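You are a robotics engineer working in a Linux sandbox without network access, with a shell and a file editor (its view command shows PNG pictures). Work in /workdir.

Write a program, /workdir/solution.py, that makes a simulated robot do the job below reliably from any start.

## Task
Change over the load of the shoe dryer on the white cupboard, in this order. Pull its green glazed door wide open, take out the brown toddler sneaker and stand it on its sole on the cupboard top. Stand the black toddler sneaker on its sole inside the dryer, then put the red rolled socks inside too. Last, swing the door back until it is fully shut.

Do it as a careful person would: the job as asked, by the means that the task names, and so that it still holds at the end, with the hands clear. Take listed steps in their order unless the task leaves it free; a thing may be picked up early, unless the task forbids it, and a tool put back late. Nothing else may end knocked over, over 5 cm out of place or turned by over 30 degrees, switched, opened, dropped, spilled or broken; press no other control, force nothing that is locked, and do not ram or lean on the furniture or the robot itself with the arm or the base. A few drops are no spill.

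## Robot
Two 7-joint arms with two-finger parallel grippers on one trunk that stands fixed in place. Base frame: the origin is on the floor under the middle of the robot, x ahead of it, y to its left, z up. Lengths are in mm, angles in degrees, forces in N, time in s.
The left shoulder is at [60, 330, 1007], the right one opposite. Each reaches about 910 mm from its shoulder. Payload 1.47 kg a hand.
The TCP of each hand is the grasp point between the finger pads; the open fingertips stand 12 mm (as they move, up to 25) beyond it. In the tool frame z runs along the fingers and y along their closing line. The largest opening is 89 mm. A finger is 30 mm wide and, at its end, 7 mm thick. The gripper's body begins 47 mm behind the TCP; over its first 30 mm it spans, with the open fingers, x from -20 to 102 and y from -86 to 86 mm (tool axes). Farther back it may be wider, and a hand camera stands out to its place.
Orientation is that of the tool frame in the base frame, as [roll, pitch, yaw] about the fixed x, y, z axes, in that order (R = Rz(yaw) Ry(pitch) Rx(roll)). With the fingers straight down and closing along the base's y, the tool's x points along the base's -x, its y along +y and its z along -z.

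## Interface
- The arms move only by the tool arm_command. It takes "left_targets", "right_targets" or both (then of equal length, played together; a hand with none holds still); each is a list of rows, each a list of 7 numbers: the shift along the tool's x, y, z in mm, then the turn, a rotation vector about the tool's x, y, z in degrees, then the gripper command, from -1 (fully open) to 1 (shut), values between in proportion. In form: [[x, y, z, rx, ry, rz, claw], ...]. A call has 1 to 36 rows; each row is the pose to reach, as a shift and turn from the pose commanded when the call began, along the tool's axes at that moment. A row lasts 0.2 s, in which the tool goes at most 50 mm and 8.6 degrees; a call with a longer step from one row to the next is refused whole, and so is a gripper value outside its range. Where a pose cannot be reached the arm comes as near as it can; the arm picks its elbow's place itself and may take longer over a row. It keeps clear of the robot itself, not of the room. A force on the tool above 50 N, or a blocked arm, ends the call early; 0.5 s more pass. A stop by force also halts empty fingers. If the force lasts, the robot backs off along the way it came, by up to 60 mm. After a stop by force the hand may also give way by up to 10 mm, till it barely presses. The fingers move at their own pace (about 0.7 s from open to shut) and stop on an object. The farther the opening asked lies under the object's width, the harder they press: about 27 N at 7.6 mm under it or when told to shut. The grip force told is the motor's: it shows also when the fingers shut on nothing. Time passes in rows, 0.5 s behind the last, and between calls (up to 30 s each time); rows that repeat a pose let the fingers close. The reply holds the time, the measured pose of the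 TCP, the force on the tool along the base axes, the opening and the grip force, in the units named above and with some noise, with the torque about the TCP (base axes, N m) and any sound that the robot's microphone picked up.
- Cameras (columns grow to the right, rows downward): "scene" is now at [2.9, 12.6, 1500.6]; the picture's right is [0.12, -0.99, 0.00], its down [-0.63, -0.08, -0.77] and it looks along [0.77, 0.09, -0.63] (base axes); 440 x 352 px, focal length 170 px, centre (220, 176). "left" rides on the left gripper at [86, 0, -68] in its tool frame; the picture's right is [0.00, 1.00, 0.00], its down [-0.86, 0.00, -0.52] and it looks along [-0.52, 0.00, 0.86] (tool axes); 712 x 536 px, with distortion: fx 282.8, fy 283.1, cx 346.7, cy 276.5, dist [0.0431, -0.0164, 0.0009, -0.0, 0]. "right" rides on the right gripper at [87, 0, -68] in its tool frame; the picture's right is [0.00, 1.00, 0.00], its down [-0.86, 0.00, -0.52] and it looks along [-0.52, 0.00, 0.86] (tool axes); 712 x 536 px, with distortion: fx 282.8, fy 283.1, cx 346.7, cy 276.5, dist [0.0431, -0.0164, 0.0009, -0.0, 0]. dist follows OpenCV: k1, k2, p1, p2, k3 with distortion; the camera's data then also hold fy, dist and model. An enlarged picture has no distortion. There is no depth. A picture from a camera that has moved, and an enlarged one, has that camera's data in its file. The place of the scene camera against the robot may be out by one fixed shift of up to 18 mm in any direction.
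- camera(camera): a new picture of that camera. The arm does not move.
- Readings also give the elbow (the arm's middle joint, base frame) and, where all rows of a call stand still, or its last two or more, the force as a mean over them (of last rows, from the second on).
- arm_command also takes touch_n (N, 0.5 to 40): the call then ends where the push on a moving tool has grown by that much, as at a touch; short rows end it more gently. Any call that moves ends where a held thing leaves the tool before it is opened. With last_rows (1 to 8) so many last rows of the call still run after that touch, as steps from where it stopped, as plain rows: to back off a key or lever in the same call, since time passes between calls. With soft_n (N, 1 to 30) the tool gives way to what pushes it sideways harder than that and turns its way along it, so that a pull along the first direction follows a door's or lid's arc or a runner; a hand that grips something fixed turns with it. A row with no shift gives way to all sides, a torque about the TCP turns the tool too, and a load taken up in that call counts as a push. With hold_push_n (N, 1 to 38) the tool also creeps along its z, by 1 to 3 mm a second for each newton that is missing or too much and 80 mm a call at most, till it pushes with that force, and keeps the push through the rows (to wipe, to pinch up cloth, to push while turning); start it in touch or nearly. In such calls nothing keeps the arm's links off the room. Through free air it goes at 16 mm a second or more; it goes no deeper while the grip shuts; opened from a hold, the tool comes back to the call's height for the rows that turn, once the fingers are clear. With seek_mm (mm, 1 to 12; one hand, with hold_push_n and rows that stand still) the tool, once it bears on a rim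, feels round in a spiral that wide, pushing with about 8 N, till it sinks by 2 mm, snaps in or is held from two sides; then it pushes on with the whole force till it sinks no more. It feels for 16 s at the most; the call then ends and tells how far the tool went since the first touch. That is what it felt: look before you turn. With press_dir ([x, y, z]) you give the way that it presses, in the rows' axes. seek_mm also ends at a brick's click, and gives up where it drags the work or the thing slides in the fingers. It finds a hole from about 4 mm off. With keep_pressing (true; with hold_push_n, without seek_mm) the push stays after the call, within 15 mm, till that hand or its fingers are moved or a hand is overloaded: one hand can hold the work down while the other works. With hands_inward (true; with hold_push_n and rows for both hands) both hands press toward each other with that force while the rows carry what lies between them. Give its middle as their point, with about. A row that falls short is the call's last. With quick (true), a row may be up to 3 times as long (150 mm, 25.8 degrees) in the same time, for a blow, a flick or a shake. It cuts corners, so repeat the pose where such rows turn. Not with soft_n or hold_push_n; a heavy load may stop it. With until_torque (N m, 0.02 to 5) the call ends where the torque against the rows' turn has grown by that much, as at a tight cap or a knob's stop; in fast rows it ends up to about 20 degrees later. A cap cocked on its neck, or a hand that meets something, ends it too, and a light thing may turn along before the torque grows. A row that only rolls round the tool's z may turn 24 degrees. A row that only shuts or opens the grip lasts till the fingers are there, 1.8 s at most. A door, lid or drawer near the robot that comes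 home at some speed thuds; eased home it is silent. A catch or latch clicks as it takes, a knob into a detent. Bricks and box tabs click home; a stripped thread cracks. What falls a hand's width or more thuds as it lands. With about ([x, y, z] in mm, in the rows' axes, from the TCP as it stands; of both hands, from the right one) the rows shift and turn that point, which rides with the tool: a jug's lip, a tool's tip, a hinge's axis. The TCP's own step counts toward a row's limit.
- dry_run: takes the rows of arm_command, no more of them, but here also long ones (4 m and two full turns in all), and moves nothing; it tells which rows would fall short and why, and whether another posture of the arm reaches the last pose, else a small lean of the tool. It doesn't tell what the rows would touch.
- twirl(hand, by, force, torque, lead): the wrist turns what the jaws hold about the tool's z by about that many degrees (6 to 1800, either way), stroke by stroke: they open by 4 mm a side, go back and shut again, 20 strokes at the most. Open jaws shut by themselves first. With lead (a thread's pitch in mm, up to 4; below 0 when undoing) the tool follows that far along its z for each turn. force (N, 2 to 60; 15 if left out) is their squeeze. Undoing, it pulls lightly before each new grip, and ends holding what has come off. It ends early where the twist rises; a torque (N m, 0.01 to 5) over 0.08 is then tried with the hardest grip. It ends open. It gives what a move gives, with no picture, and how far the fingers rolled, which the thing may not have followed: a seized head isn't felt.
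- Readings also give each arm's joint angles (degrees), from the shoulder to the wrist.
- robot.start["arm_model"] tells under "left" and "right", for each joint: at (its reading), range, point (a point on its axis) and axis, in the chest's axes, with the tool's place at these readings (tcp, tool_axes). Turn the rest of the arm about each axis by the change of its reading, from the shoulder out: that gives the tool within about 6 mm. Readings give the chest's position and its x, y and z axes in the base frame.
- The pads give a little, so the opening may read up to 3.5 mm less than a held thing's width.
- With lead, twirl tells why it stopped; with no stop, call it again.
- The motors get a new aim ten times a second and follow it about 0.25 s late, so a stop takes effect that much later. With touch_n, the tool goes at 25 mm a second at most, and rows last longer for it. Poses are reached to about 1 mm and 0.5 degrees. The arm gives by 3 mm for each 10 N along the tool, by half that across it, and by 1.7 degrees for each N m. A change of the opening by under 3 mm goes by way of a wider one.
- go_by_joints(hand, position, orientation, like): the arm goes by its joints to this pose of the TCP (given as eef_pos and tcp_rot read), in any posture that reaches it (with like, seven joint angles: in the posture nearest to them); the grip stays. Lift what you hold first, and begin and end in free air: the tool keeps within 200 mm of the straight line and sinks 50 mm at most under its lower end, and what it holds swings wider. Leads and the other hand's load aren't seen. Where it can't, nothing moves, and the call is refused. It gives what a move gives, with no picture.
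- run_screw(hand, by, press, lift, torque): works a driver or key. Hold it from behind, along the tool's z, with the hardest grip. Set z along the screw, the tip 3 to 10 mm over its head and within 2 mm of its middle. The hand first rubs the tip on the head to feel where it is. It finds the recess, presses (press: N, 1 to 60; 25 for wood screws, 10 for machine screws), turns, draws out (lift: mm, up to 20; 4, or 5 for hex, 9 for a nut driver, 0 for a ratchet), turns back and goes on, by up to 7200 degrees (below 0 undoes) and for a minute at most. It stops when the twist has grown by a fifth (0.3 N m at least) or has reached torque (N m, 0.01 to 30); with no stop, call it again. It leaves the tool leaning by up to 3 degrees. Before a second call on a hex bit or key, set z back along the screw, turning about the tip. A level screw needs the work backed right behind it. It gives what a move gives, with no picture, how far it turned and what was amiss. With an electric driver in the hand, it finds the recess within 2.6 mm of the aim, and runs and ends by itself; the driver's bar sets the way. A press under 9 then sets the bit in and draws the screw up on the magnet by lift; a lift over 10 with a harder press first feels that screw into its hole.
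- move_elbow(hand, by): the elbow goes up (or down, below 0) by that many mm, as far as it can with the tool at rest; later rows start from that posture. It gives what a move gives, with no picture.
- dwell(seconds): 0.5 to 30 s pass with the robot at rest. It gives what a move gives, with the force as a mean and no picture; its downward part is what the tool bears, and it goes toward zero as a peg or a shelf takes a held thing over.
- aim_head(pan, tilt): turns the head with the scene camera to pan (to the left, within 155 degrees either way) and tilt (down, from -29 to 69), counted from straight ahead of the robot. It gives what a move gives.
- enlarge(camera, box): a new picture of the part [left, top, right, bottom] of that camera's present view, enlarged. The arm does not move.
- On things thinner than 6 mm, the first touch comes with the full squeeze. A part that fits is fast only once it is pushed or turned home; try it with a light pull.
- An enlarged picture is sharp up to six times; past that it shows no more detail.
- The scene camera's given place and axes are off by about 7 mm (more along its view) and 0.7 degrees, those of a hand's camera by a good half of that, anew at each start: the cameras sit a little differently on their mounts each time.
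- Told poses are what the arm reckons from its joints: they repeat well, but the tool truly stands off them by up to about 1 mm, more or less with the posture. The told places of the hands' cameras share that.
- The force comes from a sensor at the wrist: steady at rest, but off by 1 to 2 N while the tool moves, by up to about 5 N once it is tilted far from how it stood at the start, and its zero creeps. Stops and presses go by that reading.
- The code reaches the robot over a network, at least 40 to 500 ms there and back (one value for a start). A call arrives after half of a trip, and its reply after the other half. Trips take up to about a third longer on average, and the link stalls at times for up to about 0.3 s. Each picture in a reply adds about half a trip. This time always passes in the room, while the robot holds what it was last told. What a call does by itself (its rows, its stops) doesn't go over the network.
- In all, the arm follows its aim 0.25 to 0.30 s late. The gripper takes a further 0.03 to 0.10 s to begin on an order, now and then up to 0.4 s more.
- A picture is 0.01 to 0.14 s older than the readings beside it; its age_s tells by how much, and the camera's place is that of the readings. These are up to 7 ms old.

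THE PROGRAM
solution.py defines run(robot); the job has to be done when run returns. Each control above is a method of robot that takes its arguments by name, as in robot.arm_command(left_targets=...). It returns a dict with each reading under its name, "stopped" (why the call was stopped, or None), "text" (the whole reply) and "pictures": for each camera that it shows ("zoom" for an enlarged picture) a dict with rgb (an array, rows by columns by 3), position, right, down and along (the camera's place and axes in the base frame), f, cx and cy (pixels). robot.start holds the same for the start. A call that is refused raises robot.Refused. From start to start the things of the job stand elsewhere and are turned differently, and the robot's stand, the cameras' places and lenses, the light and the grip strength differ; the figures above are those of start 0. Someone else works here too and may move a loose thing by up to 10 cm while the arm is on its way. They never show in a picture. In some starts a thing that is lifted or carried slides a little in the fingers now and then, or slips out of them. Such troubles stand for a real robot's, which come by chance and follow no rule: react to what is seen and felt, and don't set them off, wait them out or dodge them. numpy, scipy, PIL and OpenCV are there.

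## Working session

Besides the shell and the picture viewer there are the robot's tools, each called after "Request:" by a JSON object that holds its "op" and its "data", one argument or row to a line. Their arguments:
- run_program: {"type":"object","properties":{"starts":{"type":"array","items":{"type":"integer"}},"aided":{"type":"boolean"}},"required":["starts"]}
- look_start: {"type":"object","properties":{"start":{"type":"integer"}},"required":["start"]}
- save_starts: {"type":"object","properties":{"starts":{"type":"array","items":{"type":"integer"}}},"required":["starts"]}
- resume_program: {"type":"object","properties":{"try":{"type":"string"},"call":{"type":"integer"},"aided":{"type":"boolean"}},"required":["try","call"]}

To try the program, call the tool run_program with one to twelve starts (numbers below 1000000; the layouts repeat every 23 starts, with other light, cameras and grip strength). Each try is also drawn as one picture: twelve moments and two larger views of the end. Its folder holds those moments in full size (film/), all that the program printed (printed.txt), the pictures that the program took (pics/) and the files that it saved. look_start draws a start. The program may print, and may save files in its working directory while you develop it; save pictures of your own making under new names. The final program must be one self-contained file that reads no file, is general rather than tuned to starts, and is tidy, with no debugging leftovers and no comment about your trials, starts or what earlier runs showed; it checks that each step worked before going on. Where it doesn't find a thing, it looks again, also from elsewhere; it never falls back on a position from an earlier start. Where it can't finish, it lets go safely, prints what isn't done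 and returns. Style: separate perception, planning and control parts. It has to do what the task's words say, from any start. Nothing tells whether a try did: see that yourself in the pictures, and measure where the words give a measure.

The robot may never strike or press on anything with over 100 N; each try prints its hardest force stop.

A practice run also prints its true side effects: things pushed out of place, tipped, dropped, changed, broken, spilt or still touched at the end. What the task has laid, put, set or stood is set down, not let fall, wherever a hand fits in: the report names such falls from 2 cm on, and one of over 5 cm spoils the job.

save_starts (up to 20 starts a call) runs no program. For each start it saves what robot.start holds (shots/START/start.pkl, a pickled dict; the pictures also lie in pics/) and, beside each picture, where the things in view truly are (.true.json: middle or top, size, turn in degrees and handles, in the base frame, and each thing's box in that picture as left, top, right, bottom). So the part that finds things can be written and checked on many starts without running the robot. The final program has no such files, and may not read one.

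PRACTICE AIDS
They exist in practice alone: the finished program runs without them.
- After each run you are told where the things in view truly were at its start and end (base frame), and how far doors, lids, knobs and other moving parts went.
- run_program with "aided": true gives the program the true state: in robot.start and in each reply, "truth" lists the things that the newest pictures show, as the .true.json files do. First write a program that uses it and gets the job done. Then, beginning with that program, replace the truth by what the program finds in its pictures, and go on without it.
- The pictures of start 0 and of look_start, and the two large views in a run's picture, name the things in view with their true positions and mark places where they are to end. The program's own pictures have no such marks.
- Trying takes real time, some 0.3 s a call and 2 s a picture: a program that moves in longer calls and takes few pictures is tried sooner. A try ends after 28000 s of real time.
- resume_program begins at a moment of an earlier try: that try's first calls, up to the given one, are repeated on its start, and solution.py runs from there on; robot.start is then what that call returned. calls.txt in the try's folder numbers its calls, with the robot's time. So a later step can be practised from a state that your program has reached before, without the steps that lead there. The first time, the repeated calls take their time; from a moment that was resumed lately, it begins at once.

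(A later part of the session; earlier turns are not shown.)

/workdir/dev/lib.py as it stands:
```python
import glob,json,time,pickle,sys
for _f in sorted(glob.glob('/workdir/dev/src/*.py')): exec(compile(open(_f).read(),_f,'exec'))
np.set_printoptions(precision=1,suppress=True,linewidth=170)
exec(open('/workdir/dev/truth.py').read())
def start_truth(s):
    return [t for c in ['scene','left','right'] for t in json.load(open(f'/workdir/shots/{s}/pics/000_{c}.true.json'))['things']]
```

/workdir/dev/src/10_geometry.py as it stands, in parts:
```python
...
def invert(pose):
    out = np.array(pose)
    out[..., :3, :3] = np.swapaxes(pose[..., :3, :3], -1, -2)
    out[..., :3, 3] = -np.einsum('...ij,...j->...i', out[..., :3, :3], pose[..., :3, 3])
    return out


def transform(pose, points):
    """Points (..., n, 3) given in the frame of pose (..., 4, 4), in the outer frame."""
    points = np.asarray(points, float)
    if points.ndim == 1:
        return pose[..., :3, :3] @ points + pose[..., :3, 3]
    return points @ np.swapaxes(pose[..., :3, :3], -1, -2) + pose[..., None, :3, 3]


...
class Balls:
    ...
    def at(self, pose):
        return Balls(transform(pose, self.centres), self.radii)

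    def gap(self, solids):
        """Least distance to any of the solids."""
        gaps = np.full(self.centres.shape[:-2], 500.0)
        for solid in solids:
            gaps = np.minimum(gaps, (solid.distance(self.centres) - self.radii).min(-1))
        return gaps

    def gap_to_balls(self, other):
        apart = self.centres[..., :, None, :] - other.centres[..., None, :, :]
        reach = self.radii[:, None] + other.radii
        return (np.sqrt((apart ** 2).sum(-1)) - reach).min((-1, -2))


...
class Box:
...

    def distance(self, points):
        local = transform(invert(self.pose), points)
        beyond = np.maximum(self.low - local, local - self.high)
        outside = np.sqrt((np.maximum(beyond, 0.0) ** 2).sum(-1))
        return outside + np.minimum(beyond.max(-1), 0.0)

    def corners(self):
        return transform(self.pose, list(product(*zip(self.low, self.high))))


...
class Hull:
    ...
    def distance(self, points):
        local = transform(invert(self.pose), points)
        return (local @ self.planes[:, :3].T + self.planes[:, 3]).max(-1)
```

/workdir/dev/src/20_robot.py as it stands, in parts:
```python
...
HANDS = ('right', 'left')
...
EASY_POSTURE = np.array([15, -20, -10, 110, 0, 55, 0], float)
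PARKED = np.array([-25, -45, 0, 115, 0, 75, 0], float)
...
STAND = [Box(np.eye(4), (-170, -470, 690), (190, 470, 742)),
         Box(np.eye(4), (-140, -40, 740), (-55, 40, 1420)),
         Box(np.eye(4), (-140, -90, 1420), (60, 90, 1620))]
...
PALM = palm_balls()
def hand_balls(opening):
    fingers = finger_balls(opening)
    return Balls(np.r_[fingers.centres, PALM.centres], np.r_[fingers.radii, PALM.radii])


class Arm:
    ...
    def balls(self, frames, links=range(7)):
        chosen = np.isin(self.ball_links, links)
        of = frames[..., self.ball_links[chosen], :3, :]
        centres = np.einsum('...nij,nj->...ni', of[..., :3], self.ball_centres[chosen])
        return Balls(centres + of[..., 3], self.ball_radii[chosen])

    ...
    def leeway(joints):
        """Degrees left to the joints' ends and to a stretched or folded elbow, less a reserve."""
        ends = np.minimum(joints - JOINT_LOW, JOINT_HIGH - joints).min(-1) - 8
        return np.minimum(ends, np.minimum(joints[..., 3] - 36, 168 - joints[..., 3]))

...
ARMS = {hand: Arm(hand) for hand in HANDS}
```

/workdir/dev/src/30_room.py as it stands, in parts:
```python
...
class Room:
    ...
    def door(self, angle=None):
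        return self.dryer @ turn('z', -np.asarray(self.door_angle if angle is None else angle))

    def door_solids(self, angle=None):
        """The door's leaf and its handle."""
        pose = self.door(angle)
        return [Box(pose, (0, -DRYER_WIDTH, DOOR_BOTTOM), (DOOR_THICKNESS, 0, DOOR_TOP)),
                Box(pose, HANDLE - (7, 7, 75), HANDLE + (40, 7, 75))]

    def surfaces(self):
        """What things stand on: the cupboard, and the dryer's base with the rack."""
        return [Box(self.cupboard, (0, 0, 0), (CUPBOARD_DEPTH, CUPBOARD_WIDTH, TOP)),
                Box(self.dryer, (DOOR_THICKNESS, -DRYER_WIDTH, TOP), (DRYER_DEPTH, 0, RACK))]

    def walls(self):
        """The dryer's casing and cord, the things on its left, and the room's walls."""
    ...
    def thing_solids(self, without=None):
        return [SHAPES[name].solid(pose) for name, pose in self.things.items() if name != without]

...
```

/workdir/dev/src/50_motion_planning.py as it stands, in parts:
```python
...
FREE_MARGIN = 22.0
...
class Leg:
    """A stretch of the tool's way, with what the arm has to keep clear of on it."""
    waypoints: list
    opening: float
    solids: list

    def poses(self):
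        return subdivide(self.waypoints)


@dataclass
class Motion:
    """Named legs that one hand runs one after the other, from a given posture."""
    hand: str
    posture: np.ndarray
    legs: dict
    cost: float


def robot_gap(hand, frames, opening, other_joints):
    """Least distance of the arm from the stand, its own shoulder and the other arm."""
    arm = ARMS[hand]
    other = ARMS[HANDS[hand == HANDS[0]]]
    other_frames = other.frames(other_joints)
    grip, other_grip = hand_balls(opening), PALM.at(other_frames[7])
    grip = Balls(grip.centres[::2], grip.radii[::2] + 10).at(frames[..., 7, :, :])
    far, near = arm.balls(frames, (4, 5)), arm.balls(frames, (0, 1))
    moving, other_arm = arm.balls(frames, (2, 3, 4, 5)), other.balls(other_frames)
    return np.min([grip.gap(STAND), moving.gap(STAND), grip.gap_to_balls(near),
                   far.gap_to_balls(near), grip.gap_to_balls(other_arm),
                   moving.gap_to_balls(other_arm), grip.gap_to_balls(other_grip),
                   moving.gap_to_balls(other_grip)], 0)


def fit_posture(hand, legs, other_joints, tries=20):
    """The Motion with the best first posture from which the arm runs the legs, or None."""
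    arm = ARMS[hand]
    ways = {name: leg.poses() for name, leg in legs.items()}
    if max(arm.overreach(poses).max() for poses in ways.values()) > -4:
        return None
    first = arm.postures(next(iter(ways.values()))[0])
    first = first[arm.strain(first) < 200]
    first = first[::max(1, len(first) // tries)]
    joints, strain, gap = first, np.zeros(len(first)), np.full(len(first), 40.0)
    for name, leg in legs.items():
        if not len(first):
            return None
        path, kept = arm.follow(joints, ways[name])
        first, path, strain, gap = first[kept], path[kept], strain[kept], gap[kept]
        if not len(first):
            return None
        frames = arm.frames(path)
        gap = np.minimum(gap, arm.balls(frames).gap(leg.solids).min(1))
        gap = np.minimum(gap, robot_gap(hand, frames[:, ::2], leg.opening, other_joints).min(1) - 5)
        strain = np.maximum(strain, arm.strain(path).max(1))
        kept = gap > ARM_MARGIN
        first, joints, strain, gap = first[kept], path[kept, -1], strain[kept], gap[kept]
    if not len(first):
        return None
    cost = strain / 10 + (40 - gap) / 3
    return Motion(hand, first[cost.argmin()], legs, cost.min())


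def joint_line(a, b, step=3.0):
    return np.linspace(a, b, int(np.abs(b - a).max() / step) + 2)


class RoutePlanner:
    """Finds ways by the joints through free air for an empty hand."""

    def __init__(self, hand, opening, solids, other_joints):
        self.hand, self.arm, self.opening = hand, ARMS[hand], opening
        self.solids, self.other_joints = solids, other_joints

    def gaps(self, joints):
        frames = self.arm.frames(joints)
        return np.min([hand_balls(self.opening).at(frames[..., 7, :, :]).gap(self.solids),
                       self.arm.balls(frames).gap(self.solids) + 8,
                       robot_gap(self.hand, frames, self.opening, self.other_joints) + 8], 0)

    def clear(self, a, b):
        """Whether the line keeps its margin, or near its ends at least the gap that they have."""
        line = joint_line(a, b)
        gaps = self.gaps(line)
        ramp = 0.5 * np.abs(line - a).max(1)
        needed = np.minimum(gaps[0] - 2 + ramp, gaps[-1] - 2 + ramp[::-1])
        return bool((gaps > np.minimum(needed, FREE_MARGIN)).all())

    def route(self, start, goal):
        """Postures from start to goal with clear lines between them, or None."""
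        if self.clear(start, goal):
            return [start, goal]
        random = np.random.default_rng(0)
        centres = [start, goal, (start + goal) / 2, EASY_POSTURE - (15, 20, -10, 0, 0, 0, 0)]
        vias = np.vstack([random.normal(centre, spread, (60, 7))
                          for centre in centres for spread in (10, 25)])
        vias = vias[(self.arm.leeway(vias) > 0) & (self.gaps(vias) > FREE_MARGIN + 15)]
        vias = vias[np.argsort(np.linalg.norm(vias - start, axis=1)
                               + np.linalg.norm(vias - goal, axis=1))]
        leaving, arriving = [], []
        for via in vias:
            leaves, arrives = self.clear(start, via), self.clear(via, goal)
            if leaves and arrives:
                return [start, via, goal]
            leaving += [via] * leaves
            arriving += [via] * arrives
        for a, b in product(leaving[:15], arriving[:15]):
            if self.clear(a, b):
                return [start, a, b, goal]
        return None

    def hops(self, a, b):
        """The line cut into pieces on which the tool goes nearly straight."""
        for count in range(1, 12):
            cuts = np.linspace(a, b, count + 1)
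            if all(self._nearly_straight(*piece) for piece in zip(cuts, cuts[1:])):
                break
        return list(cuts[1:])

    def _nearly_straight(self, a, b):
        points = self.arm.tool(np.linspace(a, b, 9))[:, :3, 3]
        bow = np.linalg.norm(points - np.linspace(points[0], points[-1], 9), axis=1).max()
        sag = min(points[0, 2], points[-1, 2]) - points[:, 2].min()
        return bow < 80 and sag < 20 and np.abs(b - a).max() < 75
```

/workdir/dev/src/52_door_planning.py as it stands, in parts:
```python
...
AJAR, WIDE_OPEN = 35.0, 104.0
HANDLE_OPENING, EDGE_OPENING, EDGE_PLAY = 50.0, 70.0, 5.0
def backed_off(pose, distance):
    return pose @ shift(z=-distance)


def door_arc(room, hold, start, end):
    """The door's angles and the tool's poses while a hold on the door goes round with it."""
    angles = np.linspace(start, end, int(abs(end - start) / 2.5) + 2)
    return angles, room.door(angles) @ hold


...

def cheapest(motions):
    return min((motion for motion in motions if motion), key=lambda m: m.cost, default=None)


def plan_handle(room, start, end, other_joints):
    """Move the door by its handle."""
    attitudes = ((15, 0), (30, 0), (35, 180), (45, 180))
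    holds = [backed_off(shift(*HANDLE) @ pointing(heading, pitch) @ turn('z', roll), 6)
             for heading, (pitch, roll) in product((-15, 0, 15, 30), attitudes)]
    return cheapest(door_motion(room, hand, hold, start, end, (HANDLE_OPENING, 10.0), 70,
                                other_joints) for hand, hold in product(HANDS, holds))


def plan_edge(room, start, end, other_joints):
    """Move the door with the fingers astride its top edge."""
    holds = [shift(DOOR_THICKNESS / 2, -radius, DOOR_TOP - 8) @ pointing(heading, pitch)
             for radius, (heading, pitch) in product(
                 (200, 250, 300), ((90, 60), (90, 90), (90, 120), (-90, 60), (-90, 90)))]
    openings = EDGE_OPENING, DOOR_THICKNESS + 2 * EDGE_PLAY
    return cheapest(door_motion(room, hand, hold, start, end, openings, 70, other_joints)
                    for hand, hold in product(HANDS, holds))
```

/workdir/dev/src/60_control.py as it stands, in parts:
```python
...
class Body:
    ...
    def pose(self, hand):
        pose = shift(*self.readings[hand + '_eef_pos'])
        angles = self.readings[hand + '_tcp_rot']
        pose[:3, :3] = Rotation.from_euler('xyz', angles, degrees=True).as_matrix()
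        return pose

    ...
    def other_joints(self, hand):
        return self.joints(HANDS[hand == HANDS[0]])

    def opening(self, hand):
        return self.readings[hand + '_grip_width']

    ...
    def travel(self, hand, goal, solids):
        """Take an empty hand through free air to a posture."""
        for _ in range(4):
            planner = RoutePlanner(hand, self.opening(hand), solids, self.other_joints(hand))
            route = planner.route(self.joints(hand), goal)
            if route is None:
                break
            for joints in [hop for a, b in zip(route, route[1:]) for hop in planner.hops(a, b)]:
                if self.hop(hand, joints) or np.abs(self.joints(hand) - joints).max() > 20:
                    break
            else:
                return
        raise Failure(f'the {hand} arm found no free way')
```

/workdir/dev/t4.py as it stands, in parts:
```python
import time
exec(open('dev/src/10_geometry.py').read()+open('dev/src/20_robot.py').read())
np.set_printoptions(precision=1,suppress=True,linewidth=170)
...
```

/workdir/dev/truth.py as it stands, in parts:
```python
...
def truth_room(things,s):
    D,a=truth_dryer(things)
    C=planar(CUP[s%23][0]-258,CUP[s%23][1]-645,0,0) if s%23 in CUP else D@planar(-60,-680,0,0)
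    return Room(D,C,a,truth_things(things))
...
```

```bash
cd /workdir/dev; python3 - <<'E'
p='src/10_geometry.py';s=open(p).read()
old=s[s.index('    def gap(self, solids):'):s.index('    def gap_to_balls')]
new='''    def gap(self, solids, most=90.0):
        """Least distance to any of the solids, up to most."""
        centres = self.centres.reshape(-1, *self.centres.shape[-2:])
        middle = centres.mean(1)
        reach = (np.linalg.norm(centres - middle[:, None], axis=-1) + self.radii).max(1)
        gaps = np.full(len(centres), most)
        for solid in solids:
            near = solid.distance(middle) - reach < gaps
            gaps[near] = np.minimum(gaps[near], (solid.distance(centres[near]) - self.radii).min(1))
        return gaps.reshape(self.centres.shape[:-2])

'''
s=s.replace(old,new)
old=s[s.index('    def distance(self, points):\n        local = transform(invert(self.pose), points)\n        beyond'):s.index('    def corners(self):')]
new='''    def distance(self, points):
        local = (points - self.pose[:3, 3]) @ self.pose[:3, :3]
        x, y, z = np.moveaxis(np.maximum(self.low - local, local - self.high), -1, 0)
        outside = np.sqrt(np.maximum(x, 0) ** 2 + np.maximum(y, 0) ** 2 + np.maximum(z, 0) ** 2)
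        return outside + np.minimum(np.maximum(np.maximum(x, y), z), 0)

'''
s=s.replace(old,new)
s=s.replace('''        local = transform(invert(self.pose), points)
        return (local @ self.planes''','''        local = (points - self.pose[:3, 3]) @ self.pose[:3, :3]
        return (local @ self.planes''')
open(p,'w').write(s)

p='src/50_motion_planning.py';s=open(p).read()
s=s.replace('''    """A stretch of the tool's way, with what the arm has to keep clear of on it."""
    waypoints: list
    opening: float
    solids: list
''','''    """A stretch of the tool's way, with what the arm has to keep clear of on it.

    The riding solids are given in the tool's frame and move with it.
    """
    waypoints: list
    opening: float
    solids: list
    riding: tuple = ()
''')
s=s.replace('''        gap = np.minimum(gap, arm.balls(frames).gap(leg.solids).min(1))
''','''        bulk = arm.balls(frames)
        gap = np.minimum(gap, bulk.gap(leg.solids, 40.0).min(1))
        gap = np.minimum(gap, bulk.at(invert(ways[name])).gap(leg.riding, 40.0).min(1))
''')
old=s[s.index('class RoutePlanner:'):s.index('    def hops(self, a, b):')]
new='''class RoutePlanner:
    """Finds a way by the joints through free air for an empty hand, by growing two trees."""

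    def __init__(self, hand, opening, solids, other_joints, start, goal):
        self.hand, self.arm, self.opening = hand, ARMS[hand], opening
        self.solids, self.other_joints = solids, other_joints
        self.ends = np.array([start, goal])
        self.end_gaps = self.gaps(self.ends)

    def gaps(self, joints):
        frames = self.arm.frames(joints)
        return np.min([hand_balls(self.opening).at(frames[..., 7, :, :]).gap(self.solids, 40.0),
                       self.arm.balls(frames).gap(self.solids, 40.0) + 8,
                       robot_gap(self.hand, frames, self.opening, self.other_joints) + 8], 0)

    def advance(self, a, b):
        """How far the line is clear: by the margin, or near an end by the gap that it has."""
        line = np.linspace(a, b, int(np.abs(b - a).max() / 2.5) + 2)
        ramps = 0.5 * np.abs(line[:, None] - self.ends).max(2)
        needed = np.minimum((self.end_gaps - 2 + ramps).min(1), FREE_MARGIN)
        blocked = np.flatnonzero(self.gaps(line) < needed)
        return line[max(0, blocked[0] - 2)] if len(blocked) else b

    def clear(self, a, b):
        return np.array_equal(self.advance(a, b), b)

    def route(self):
        """Postures from start to goal with clear lines between them, or None."""
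        if self.clear(*self.ends):
            return list(self.ends)
        random = np.random.default_rng(0)
        trees = [[[end]] for end in self.ends]
        for attempt in range(1200):
            side = attempt % 2
            centre = (self.ends[side], self.ends[side], PARKED, EASY_POSTURE)[random.integers(4)]
            target = random.normal(centre, random.uniform(8, 45), 7)
            if self.arm.leeway(target) < 0:
                continue
            branch = self._grow(trees[side], target)
            meeting = self._grow(trees[1 - side], branch[-1])
            if np.array_equal(meeting[-1], branch[-1]):
                path = branch + meeting[-2::-1]
                return self._shortened(path[::-1] if side else path)
        return None

    def _grow(self, tree, target):
        nearest = min(tree, key=lambda branch: np.linalg.norm(branch[-1] - target))
        reached = self.advance(nearest[-1], target)
        if np.array_equal(reached, nearest[-1]):
            return nearest
        tree.append(nearest + [reached])
        return tree[-1]

    def _shortened(self, path):
        for _ in range(2):
            path = [joints for a, b in zip(path, path[1:])
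                    for joints in np.linspace(a, b, 4)[:-1]] + path[-1:]
            kept = [0]
            while kept[-1] < len(path) - 1:
                onward = range(len(path) - 1, kept[-1] + 1, -1)
                kept.append(next((i for i in onward if self.clear(path[kept[-1]], path[i])),
                                 kept[-1] + 1))
            path = [path[i] for i in kept][::-1]
        return path

'''
s=s.replace(old,new)
s=s.replace('''def joint_line(a, b, step=3.0):
    return np.linspace(a, b, int(np.abs(b - a).max() / step) + 2)


''','')
s=s.replace("grip.gap(STAND), moving.gap(STAND)","grip.gap(STAND, 45.0), moving.gap(STAND, 45.0)")
open(p,'w').write(s)

p='src/60_control.py';s=open(p).read()
s=s.replace('''            planner = RoutePlanner(hand, self.opening(hand), solids, self.other_joints(hand))
            route = planner.route(self.joints(hand), goal)
''','''            planner = RoutePlanner(hand, self.opening(hand), solids, self.other_joints(hand),
                                   self.joints(hand), goal)
            route = planner.route()
''')
open(p,'w').write(s)

p='src/52_door_planning.py';s=open(p).read()
old=s[s.index('def door_arc('):s.index('def cheapest')]
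new='''def door_legs(room, hold, start, end, openings):
    """Reach a hold on the door, take it from the angle start to end, and leave it."""
    arc = room.door(np.linspace(start, end, int(abs(end - start) / 2.5) + 2)) @ hold
    fixed = room.surfaces() + room.walls() + room.thing_solids()
    riding = [replace(solid, pose=invert(arc[0]) @ solid.pose) for solid in room.door_solids(start)]
    wide, narrow = openings
    return {'reach': Leg([backed_off(arc[0], 70), arc[0]], wide, fixed + room.door_solids(start)),
            'swing': Leg(list(arc), narrow, fixed, riding),
            'leave': Leg([arc[-1], backed_off(arc[-1], 70)], wide, fixed + room.door_solids(end))}


def door_motion(room, hand, hold, start, end, openings):
    """The Motion for one hold on the door, or None."""
    legs = door_legs(room, hold, start, end, openings)
    swing = legs['swing']
    for leg in legs.values():
        poses = leg.poses()
        if (hand_balls(leg.opening).at(poses).gap(swing.solids).min() < 15
                or PALM.at(poses).gap(leg.solids).min() < 12):
            return None
    if min(hand_balls(opening).gap(swing.riding[:1]) for opening in openings) < 4:
        return None
    motion = fit_posture(hand, legs, PARKED)
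    return motion and replace(motion, hold=hold)


'''
s=s.replace(old,new)
s=s.replace("def plan_handle(room, start, end, other_joints):","def plan_handle(room, start, end):").replace("def plan_edge(room, start, end, other_joints):","def plan_edge(room, start, end):")
s=s.replace('''(HANDLE_OPENING, 10.0), 70,
                                other_joints) for hand, hold in product(HANDS, holds))''','''(HANDLE_OPENING, 12.0))
                    for hand, hold in product(HANDS, holds))''')
s=s.replace("openings, 70, other_joints)","openings)")
open(p,'w').write(s)
p='src/50_motion_planning.py';s=open(p).read()
s=s.replace("    legs: dict\n    cost: float\n","    legs: dict\n    cost: float\n    hold: np.ndarray = None\n")
s=s.replace('"""Named legs that one hand runs one after the other, from a given posture."""','"""Named legs that one hand runs one after the other, from a given posture.\n\n    hold is the tool\'s pose in the frame of what it handles.\n    """')
open(p,'w').write(s)
E
cat > t5.py <<'E'
exec(open('/workdir/dev/lib.py').read())
for s in map(int,sys.argv[1:]) if len(sys.argv)>1 else range(23):
    room=truth_room(start_truth(s),s);t=time.time();o=[]
    for f,a,b in((plan_handle,0,AJAR),(plan_edge,AJAR,WIDE_OPEN),(plan_edge,WIDE_OPEN,AJAR),(plan_handle,AJAR,0)):
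        m=f(room,a,b)
        if m is None: o.append('NONE');continue
        z=m.hold[:3,2];o.append(f"{m.hand[0]} c{m.cost:.0f} hd{np.degrees(np.arctan2(z[1],z[0])):.0f} p{np.degrees(np.arcsin(-z[2])):.0f} up{m.hold[2,0]:.1f} v{m.hold[1,3]:.0f} leaf{min(hand_balls(l.opening).gap(m.legs['swing'].riding[:1]) for l in m.legs.values()):.0f}")
    print(s,' | '.join(o),round(time.time()-t))
E
export OMP_NUM_THREADS=1 OPENBLAS_NUM_THREADS=1; python3 t5.py 0 1 2 3 4 5 6 7 8 9 10 11 > o1.txt 2>&1 & python3 t5.py 12 13 14 15 16 17 18 19 20 21 22 > o2.txt 2>&1; wait; cat o1.txt o2.txt
```

```text
0 l c8 hd30 p45 up-0.7 v-372 leaf8 | l c7 hd90 p90 up0.0 v-250 leaf4 | l c6 hd90 p90 up0.0 v-200 leaf4 | l c9 hd30 p45 up-0.7 v-372 leaf8 6
1 r c8 hd-15 p45 up-0.7 v-369 leaf13 | l c6 hd90 p90 up0.0 v-250 leaf4 | l c5 hd90 p90 up0.0 v-200 leaf4 | r c8 hd-15 p45 up-0.7 v-369 leaf13 5
2 r c8 hd-15 p45 up-0.7 v-369 leaf13 | l c7 hd90 p90 up0.0 v-200 leaf4 | l c6 hd90 p90 up0.0 v-200 leaf4 | l c8 hd30 p45 up-0.7 v-372 leaf8 5
3 l c8 hd30 p45 up-0.7 v-372 leaf8 | l c6 hd90 p90 up0.0 v-200 leaf4 | l c6 hd90 p90 up0.0 v-200 leaf4 | r c9 hd-15 p45 up-0.7 v-369 leaf13 5
4 l c8 hd30 p45 up-0.7 v-372 leaf8 | l c7 hd90 p90 up0.0 v-250 leaf4 | l c7 hd90 p90 up0.0 v-250 leaf4 | l c9 hd30 p45 up-0.7 v-372 leaf8 5
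5 l c8 hd30 p45 up-0.7 v-372 leaf8 | l c5 hd90 p90 up0.0 v-200 leaf4 | l c5 hd90 p90 up0.0 v-200 leaf4 | r c8 hd-15 p45 up-0.7 v-369 leaf13 4
6 l c9 hd30 p45 up-0.7 v-372 leaf8 | l c6 hd90 p90 up0.0 v-200 leaf4 | l c6 hd90 p90 up0.0 v-200 leaf4 | r c9 hd-15 p45 up-0.7 v-369 leaf13 5
7 r c8 hd-15 p45 up-0.7 v-369 leaf13 | l c5 hd90 p90 up0.0 v-200 leaf4 | l c5 hd90 p90 up0.0 v-200 leaf4 | r c8 hd-15 p45 up-0.7 v-369 leaf13 5
8 l c9 hd30 p45 up-0.7 v-372 leaf8 | l c6 hd90 p90 up0.0 v-200 leaf4 | l c6 hd90 p90 up0.0 v-200 leaf4 | r c9 hd-15 p45 up-0.7 v-369 leaf13 5
9 l c9 hd30 p45 up-0.7 v-372 leaf8 | l c6 hd90 p90 up0.0 v-250 leaf4 | l c5 hd90 p90 up0.0 v-200 leaf4 | r c8 hd-15 p45 up-0.7 v-369 leaf13 4
10 l c8 hd30 p45 up-0.7 v-372 leaf8 | l c6 hd90 p90 up0.0 v-200 leaf4 | l c6 hd90 p90 up0.0 v-200 leaf4 | r c8 hd-15 p45 up-0.7 v-369 leaf13 5
11 l c8 hd30 p45 up-0.7 v-372 leaf8 | l c9 hd90 p90 up0.0 v-200 leaf4 | l c10 hd90 p90 up0.0 v-250 leaf4 | l c9 hd30 p45 up-0.7 v-372 leaf8 5
12 l c8 hd30 p45 up-0.7 v-372 leaf8 | l c6 hd90 p90 up0.0 v-200 leaf4 | l c6 hd90 p90 up0.0 v-200 leaf4 | r c8 hd-15 p45 up-0.7 v-369 leaf13 6
13 r c10 hd15 p45 up-0.7 v-371 leaf13 | l c4 hd90 p90 up0.0 v-250 leaf4 | l c5 hd90 p90 up0.0 v-250 leaf4 | r c9 hd15 p45 up-0.7 v-371 leaf13 4
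14 r c8 hd-15 p45 up-0.7 v-369 leaf13 | l c7 hd90 p90 up0.0 v-200 leaf4 | l c6 hd90 p90 up0.0 v-200 leaf4 | l c8 hd30 p45 up-0.7 v-372 leaf8 5
15 r c9 hd-15 p45 up-0.7 v-369 leaf13 | l c7 hd90 p90 up0.0 v-200 leaf4 | l c7 hd90 p90 up0.0 v-250 leaf4 | l c9 hd15 p45 up-0.7 v-371 leaf13 6
16 r c8 hd15 p45 up-0.7 v-371 leaf13 | l c5 hd90 p90 up0.0 v-300 leaf4 | l c5 hd90 p90 up0.0 v-300 leaf4 | r c8 hd15 p45 up-0.7 v-371 leaf13 5
17 r c8 hd-15 p45 up-0.7 v-369 leaf13 | l c6 hd90 p90 up0.0 v-200 leaf4 | l c6 hd90 p90 up0.0 v-200 leaf4 | r c8 hd-15 p45 up-0.7 v-369 leaf13 5
18 r c9 hd0 p45 up-0.7 v-370 leaf18 | l c5 hd90 p90 up0.0 v-200 leaf4 | l c5 hd90 p90 up0.0 v-200 leaf4 | r c9 hd-15 p45 up-0.7 v-369 leaf13 4
19 r c9 hd-15 p45 up-0.7 v-369 leaf13 | l c6 hd90 p90 up0.0 v-200 leaf4 | l c6 hd90 p90 up0.0 v-200 leaf4 | r c8 hd-15 p45 up-0.7 v-369 leaf13 5
20 r c8 hd-15 p45 up-0.7 v-369 leaf13 | l c7 hd90 p90 up0.0 v-200 leaf4 | l c6 hd90 p90 up0.0 v-200 leaf4 | l c8 hd30 p45 up-0.7 v-372 leaf8 4
21 r c8 hd-15 p45 up-0.7 v-369 leaf13 | l c7 hd90 p90 up0.0 v-300 leaf4 | l c7 hd90 p90 up0.0 v-300 leaf4 | r c8 hd-15 p45 up-0.7 v-369 leaf13 4
22 r c8 hd-15 p45 up-0.7 v-369 leaf13 | l c7 hd90 p90 up0.0 v-200 leaf4 | l c6 hd90 p90 up0.0 v-200 leaf4 | l c8 hd30 p45 up-0.7 v-372 leaf8 5
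```

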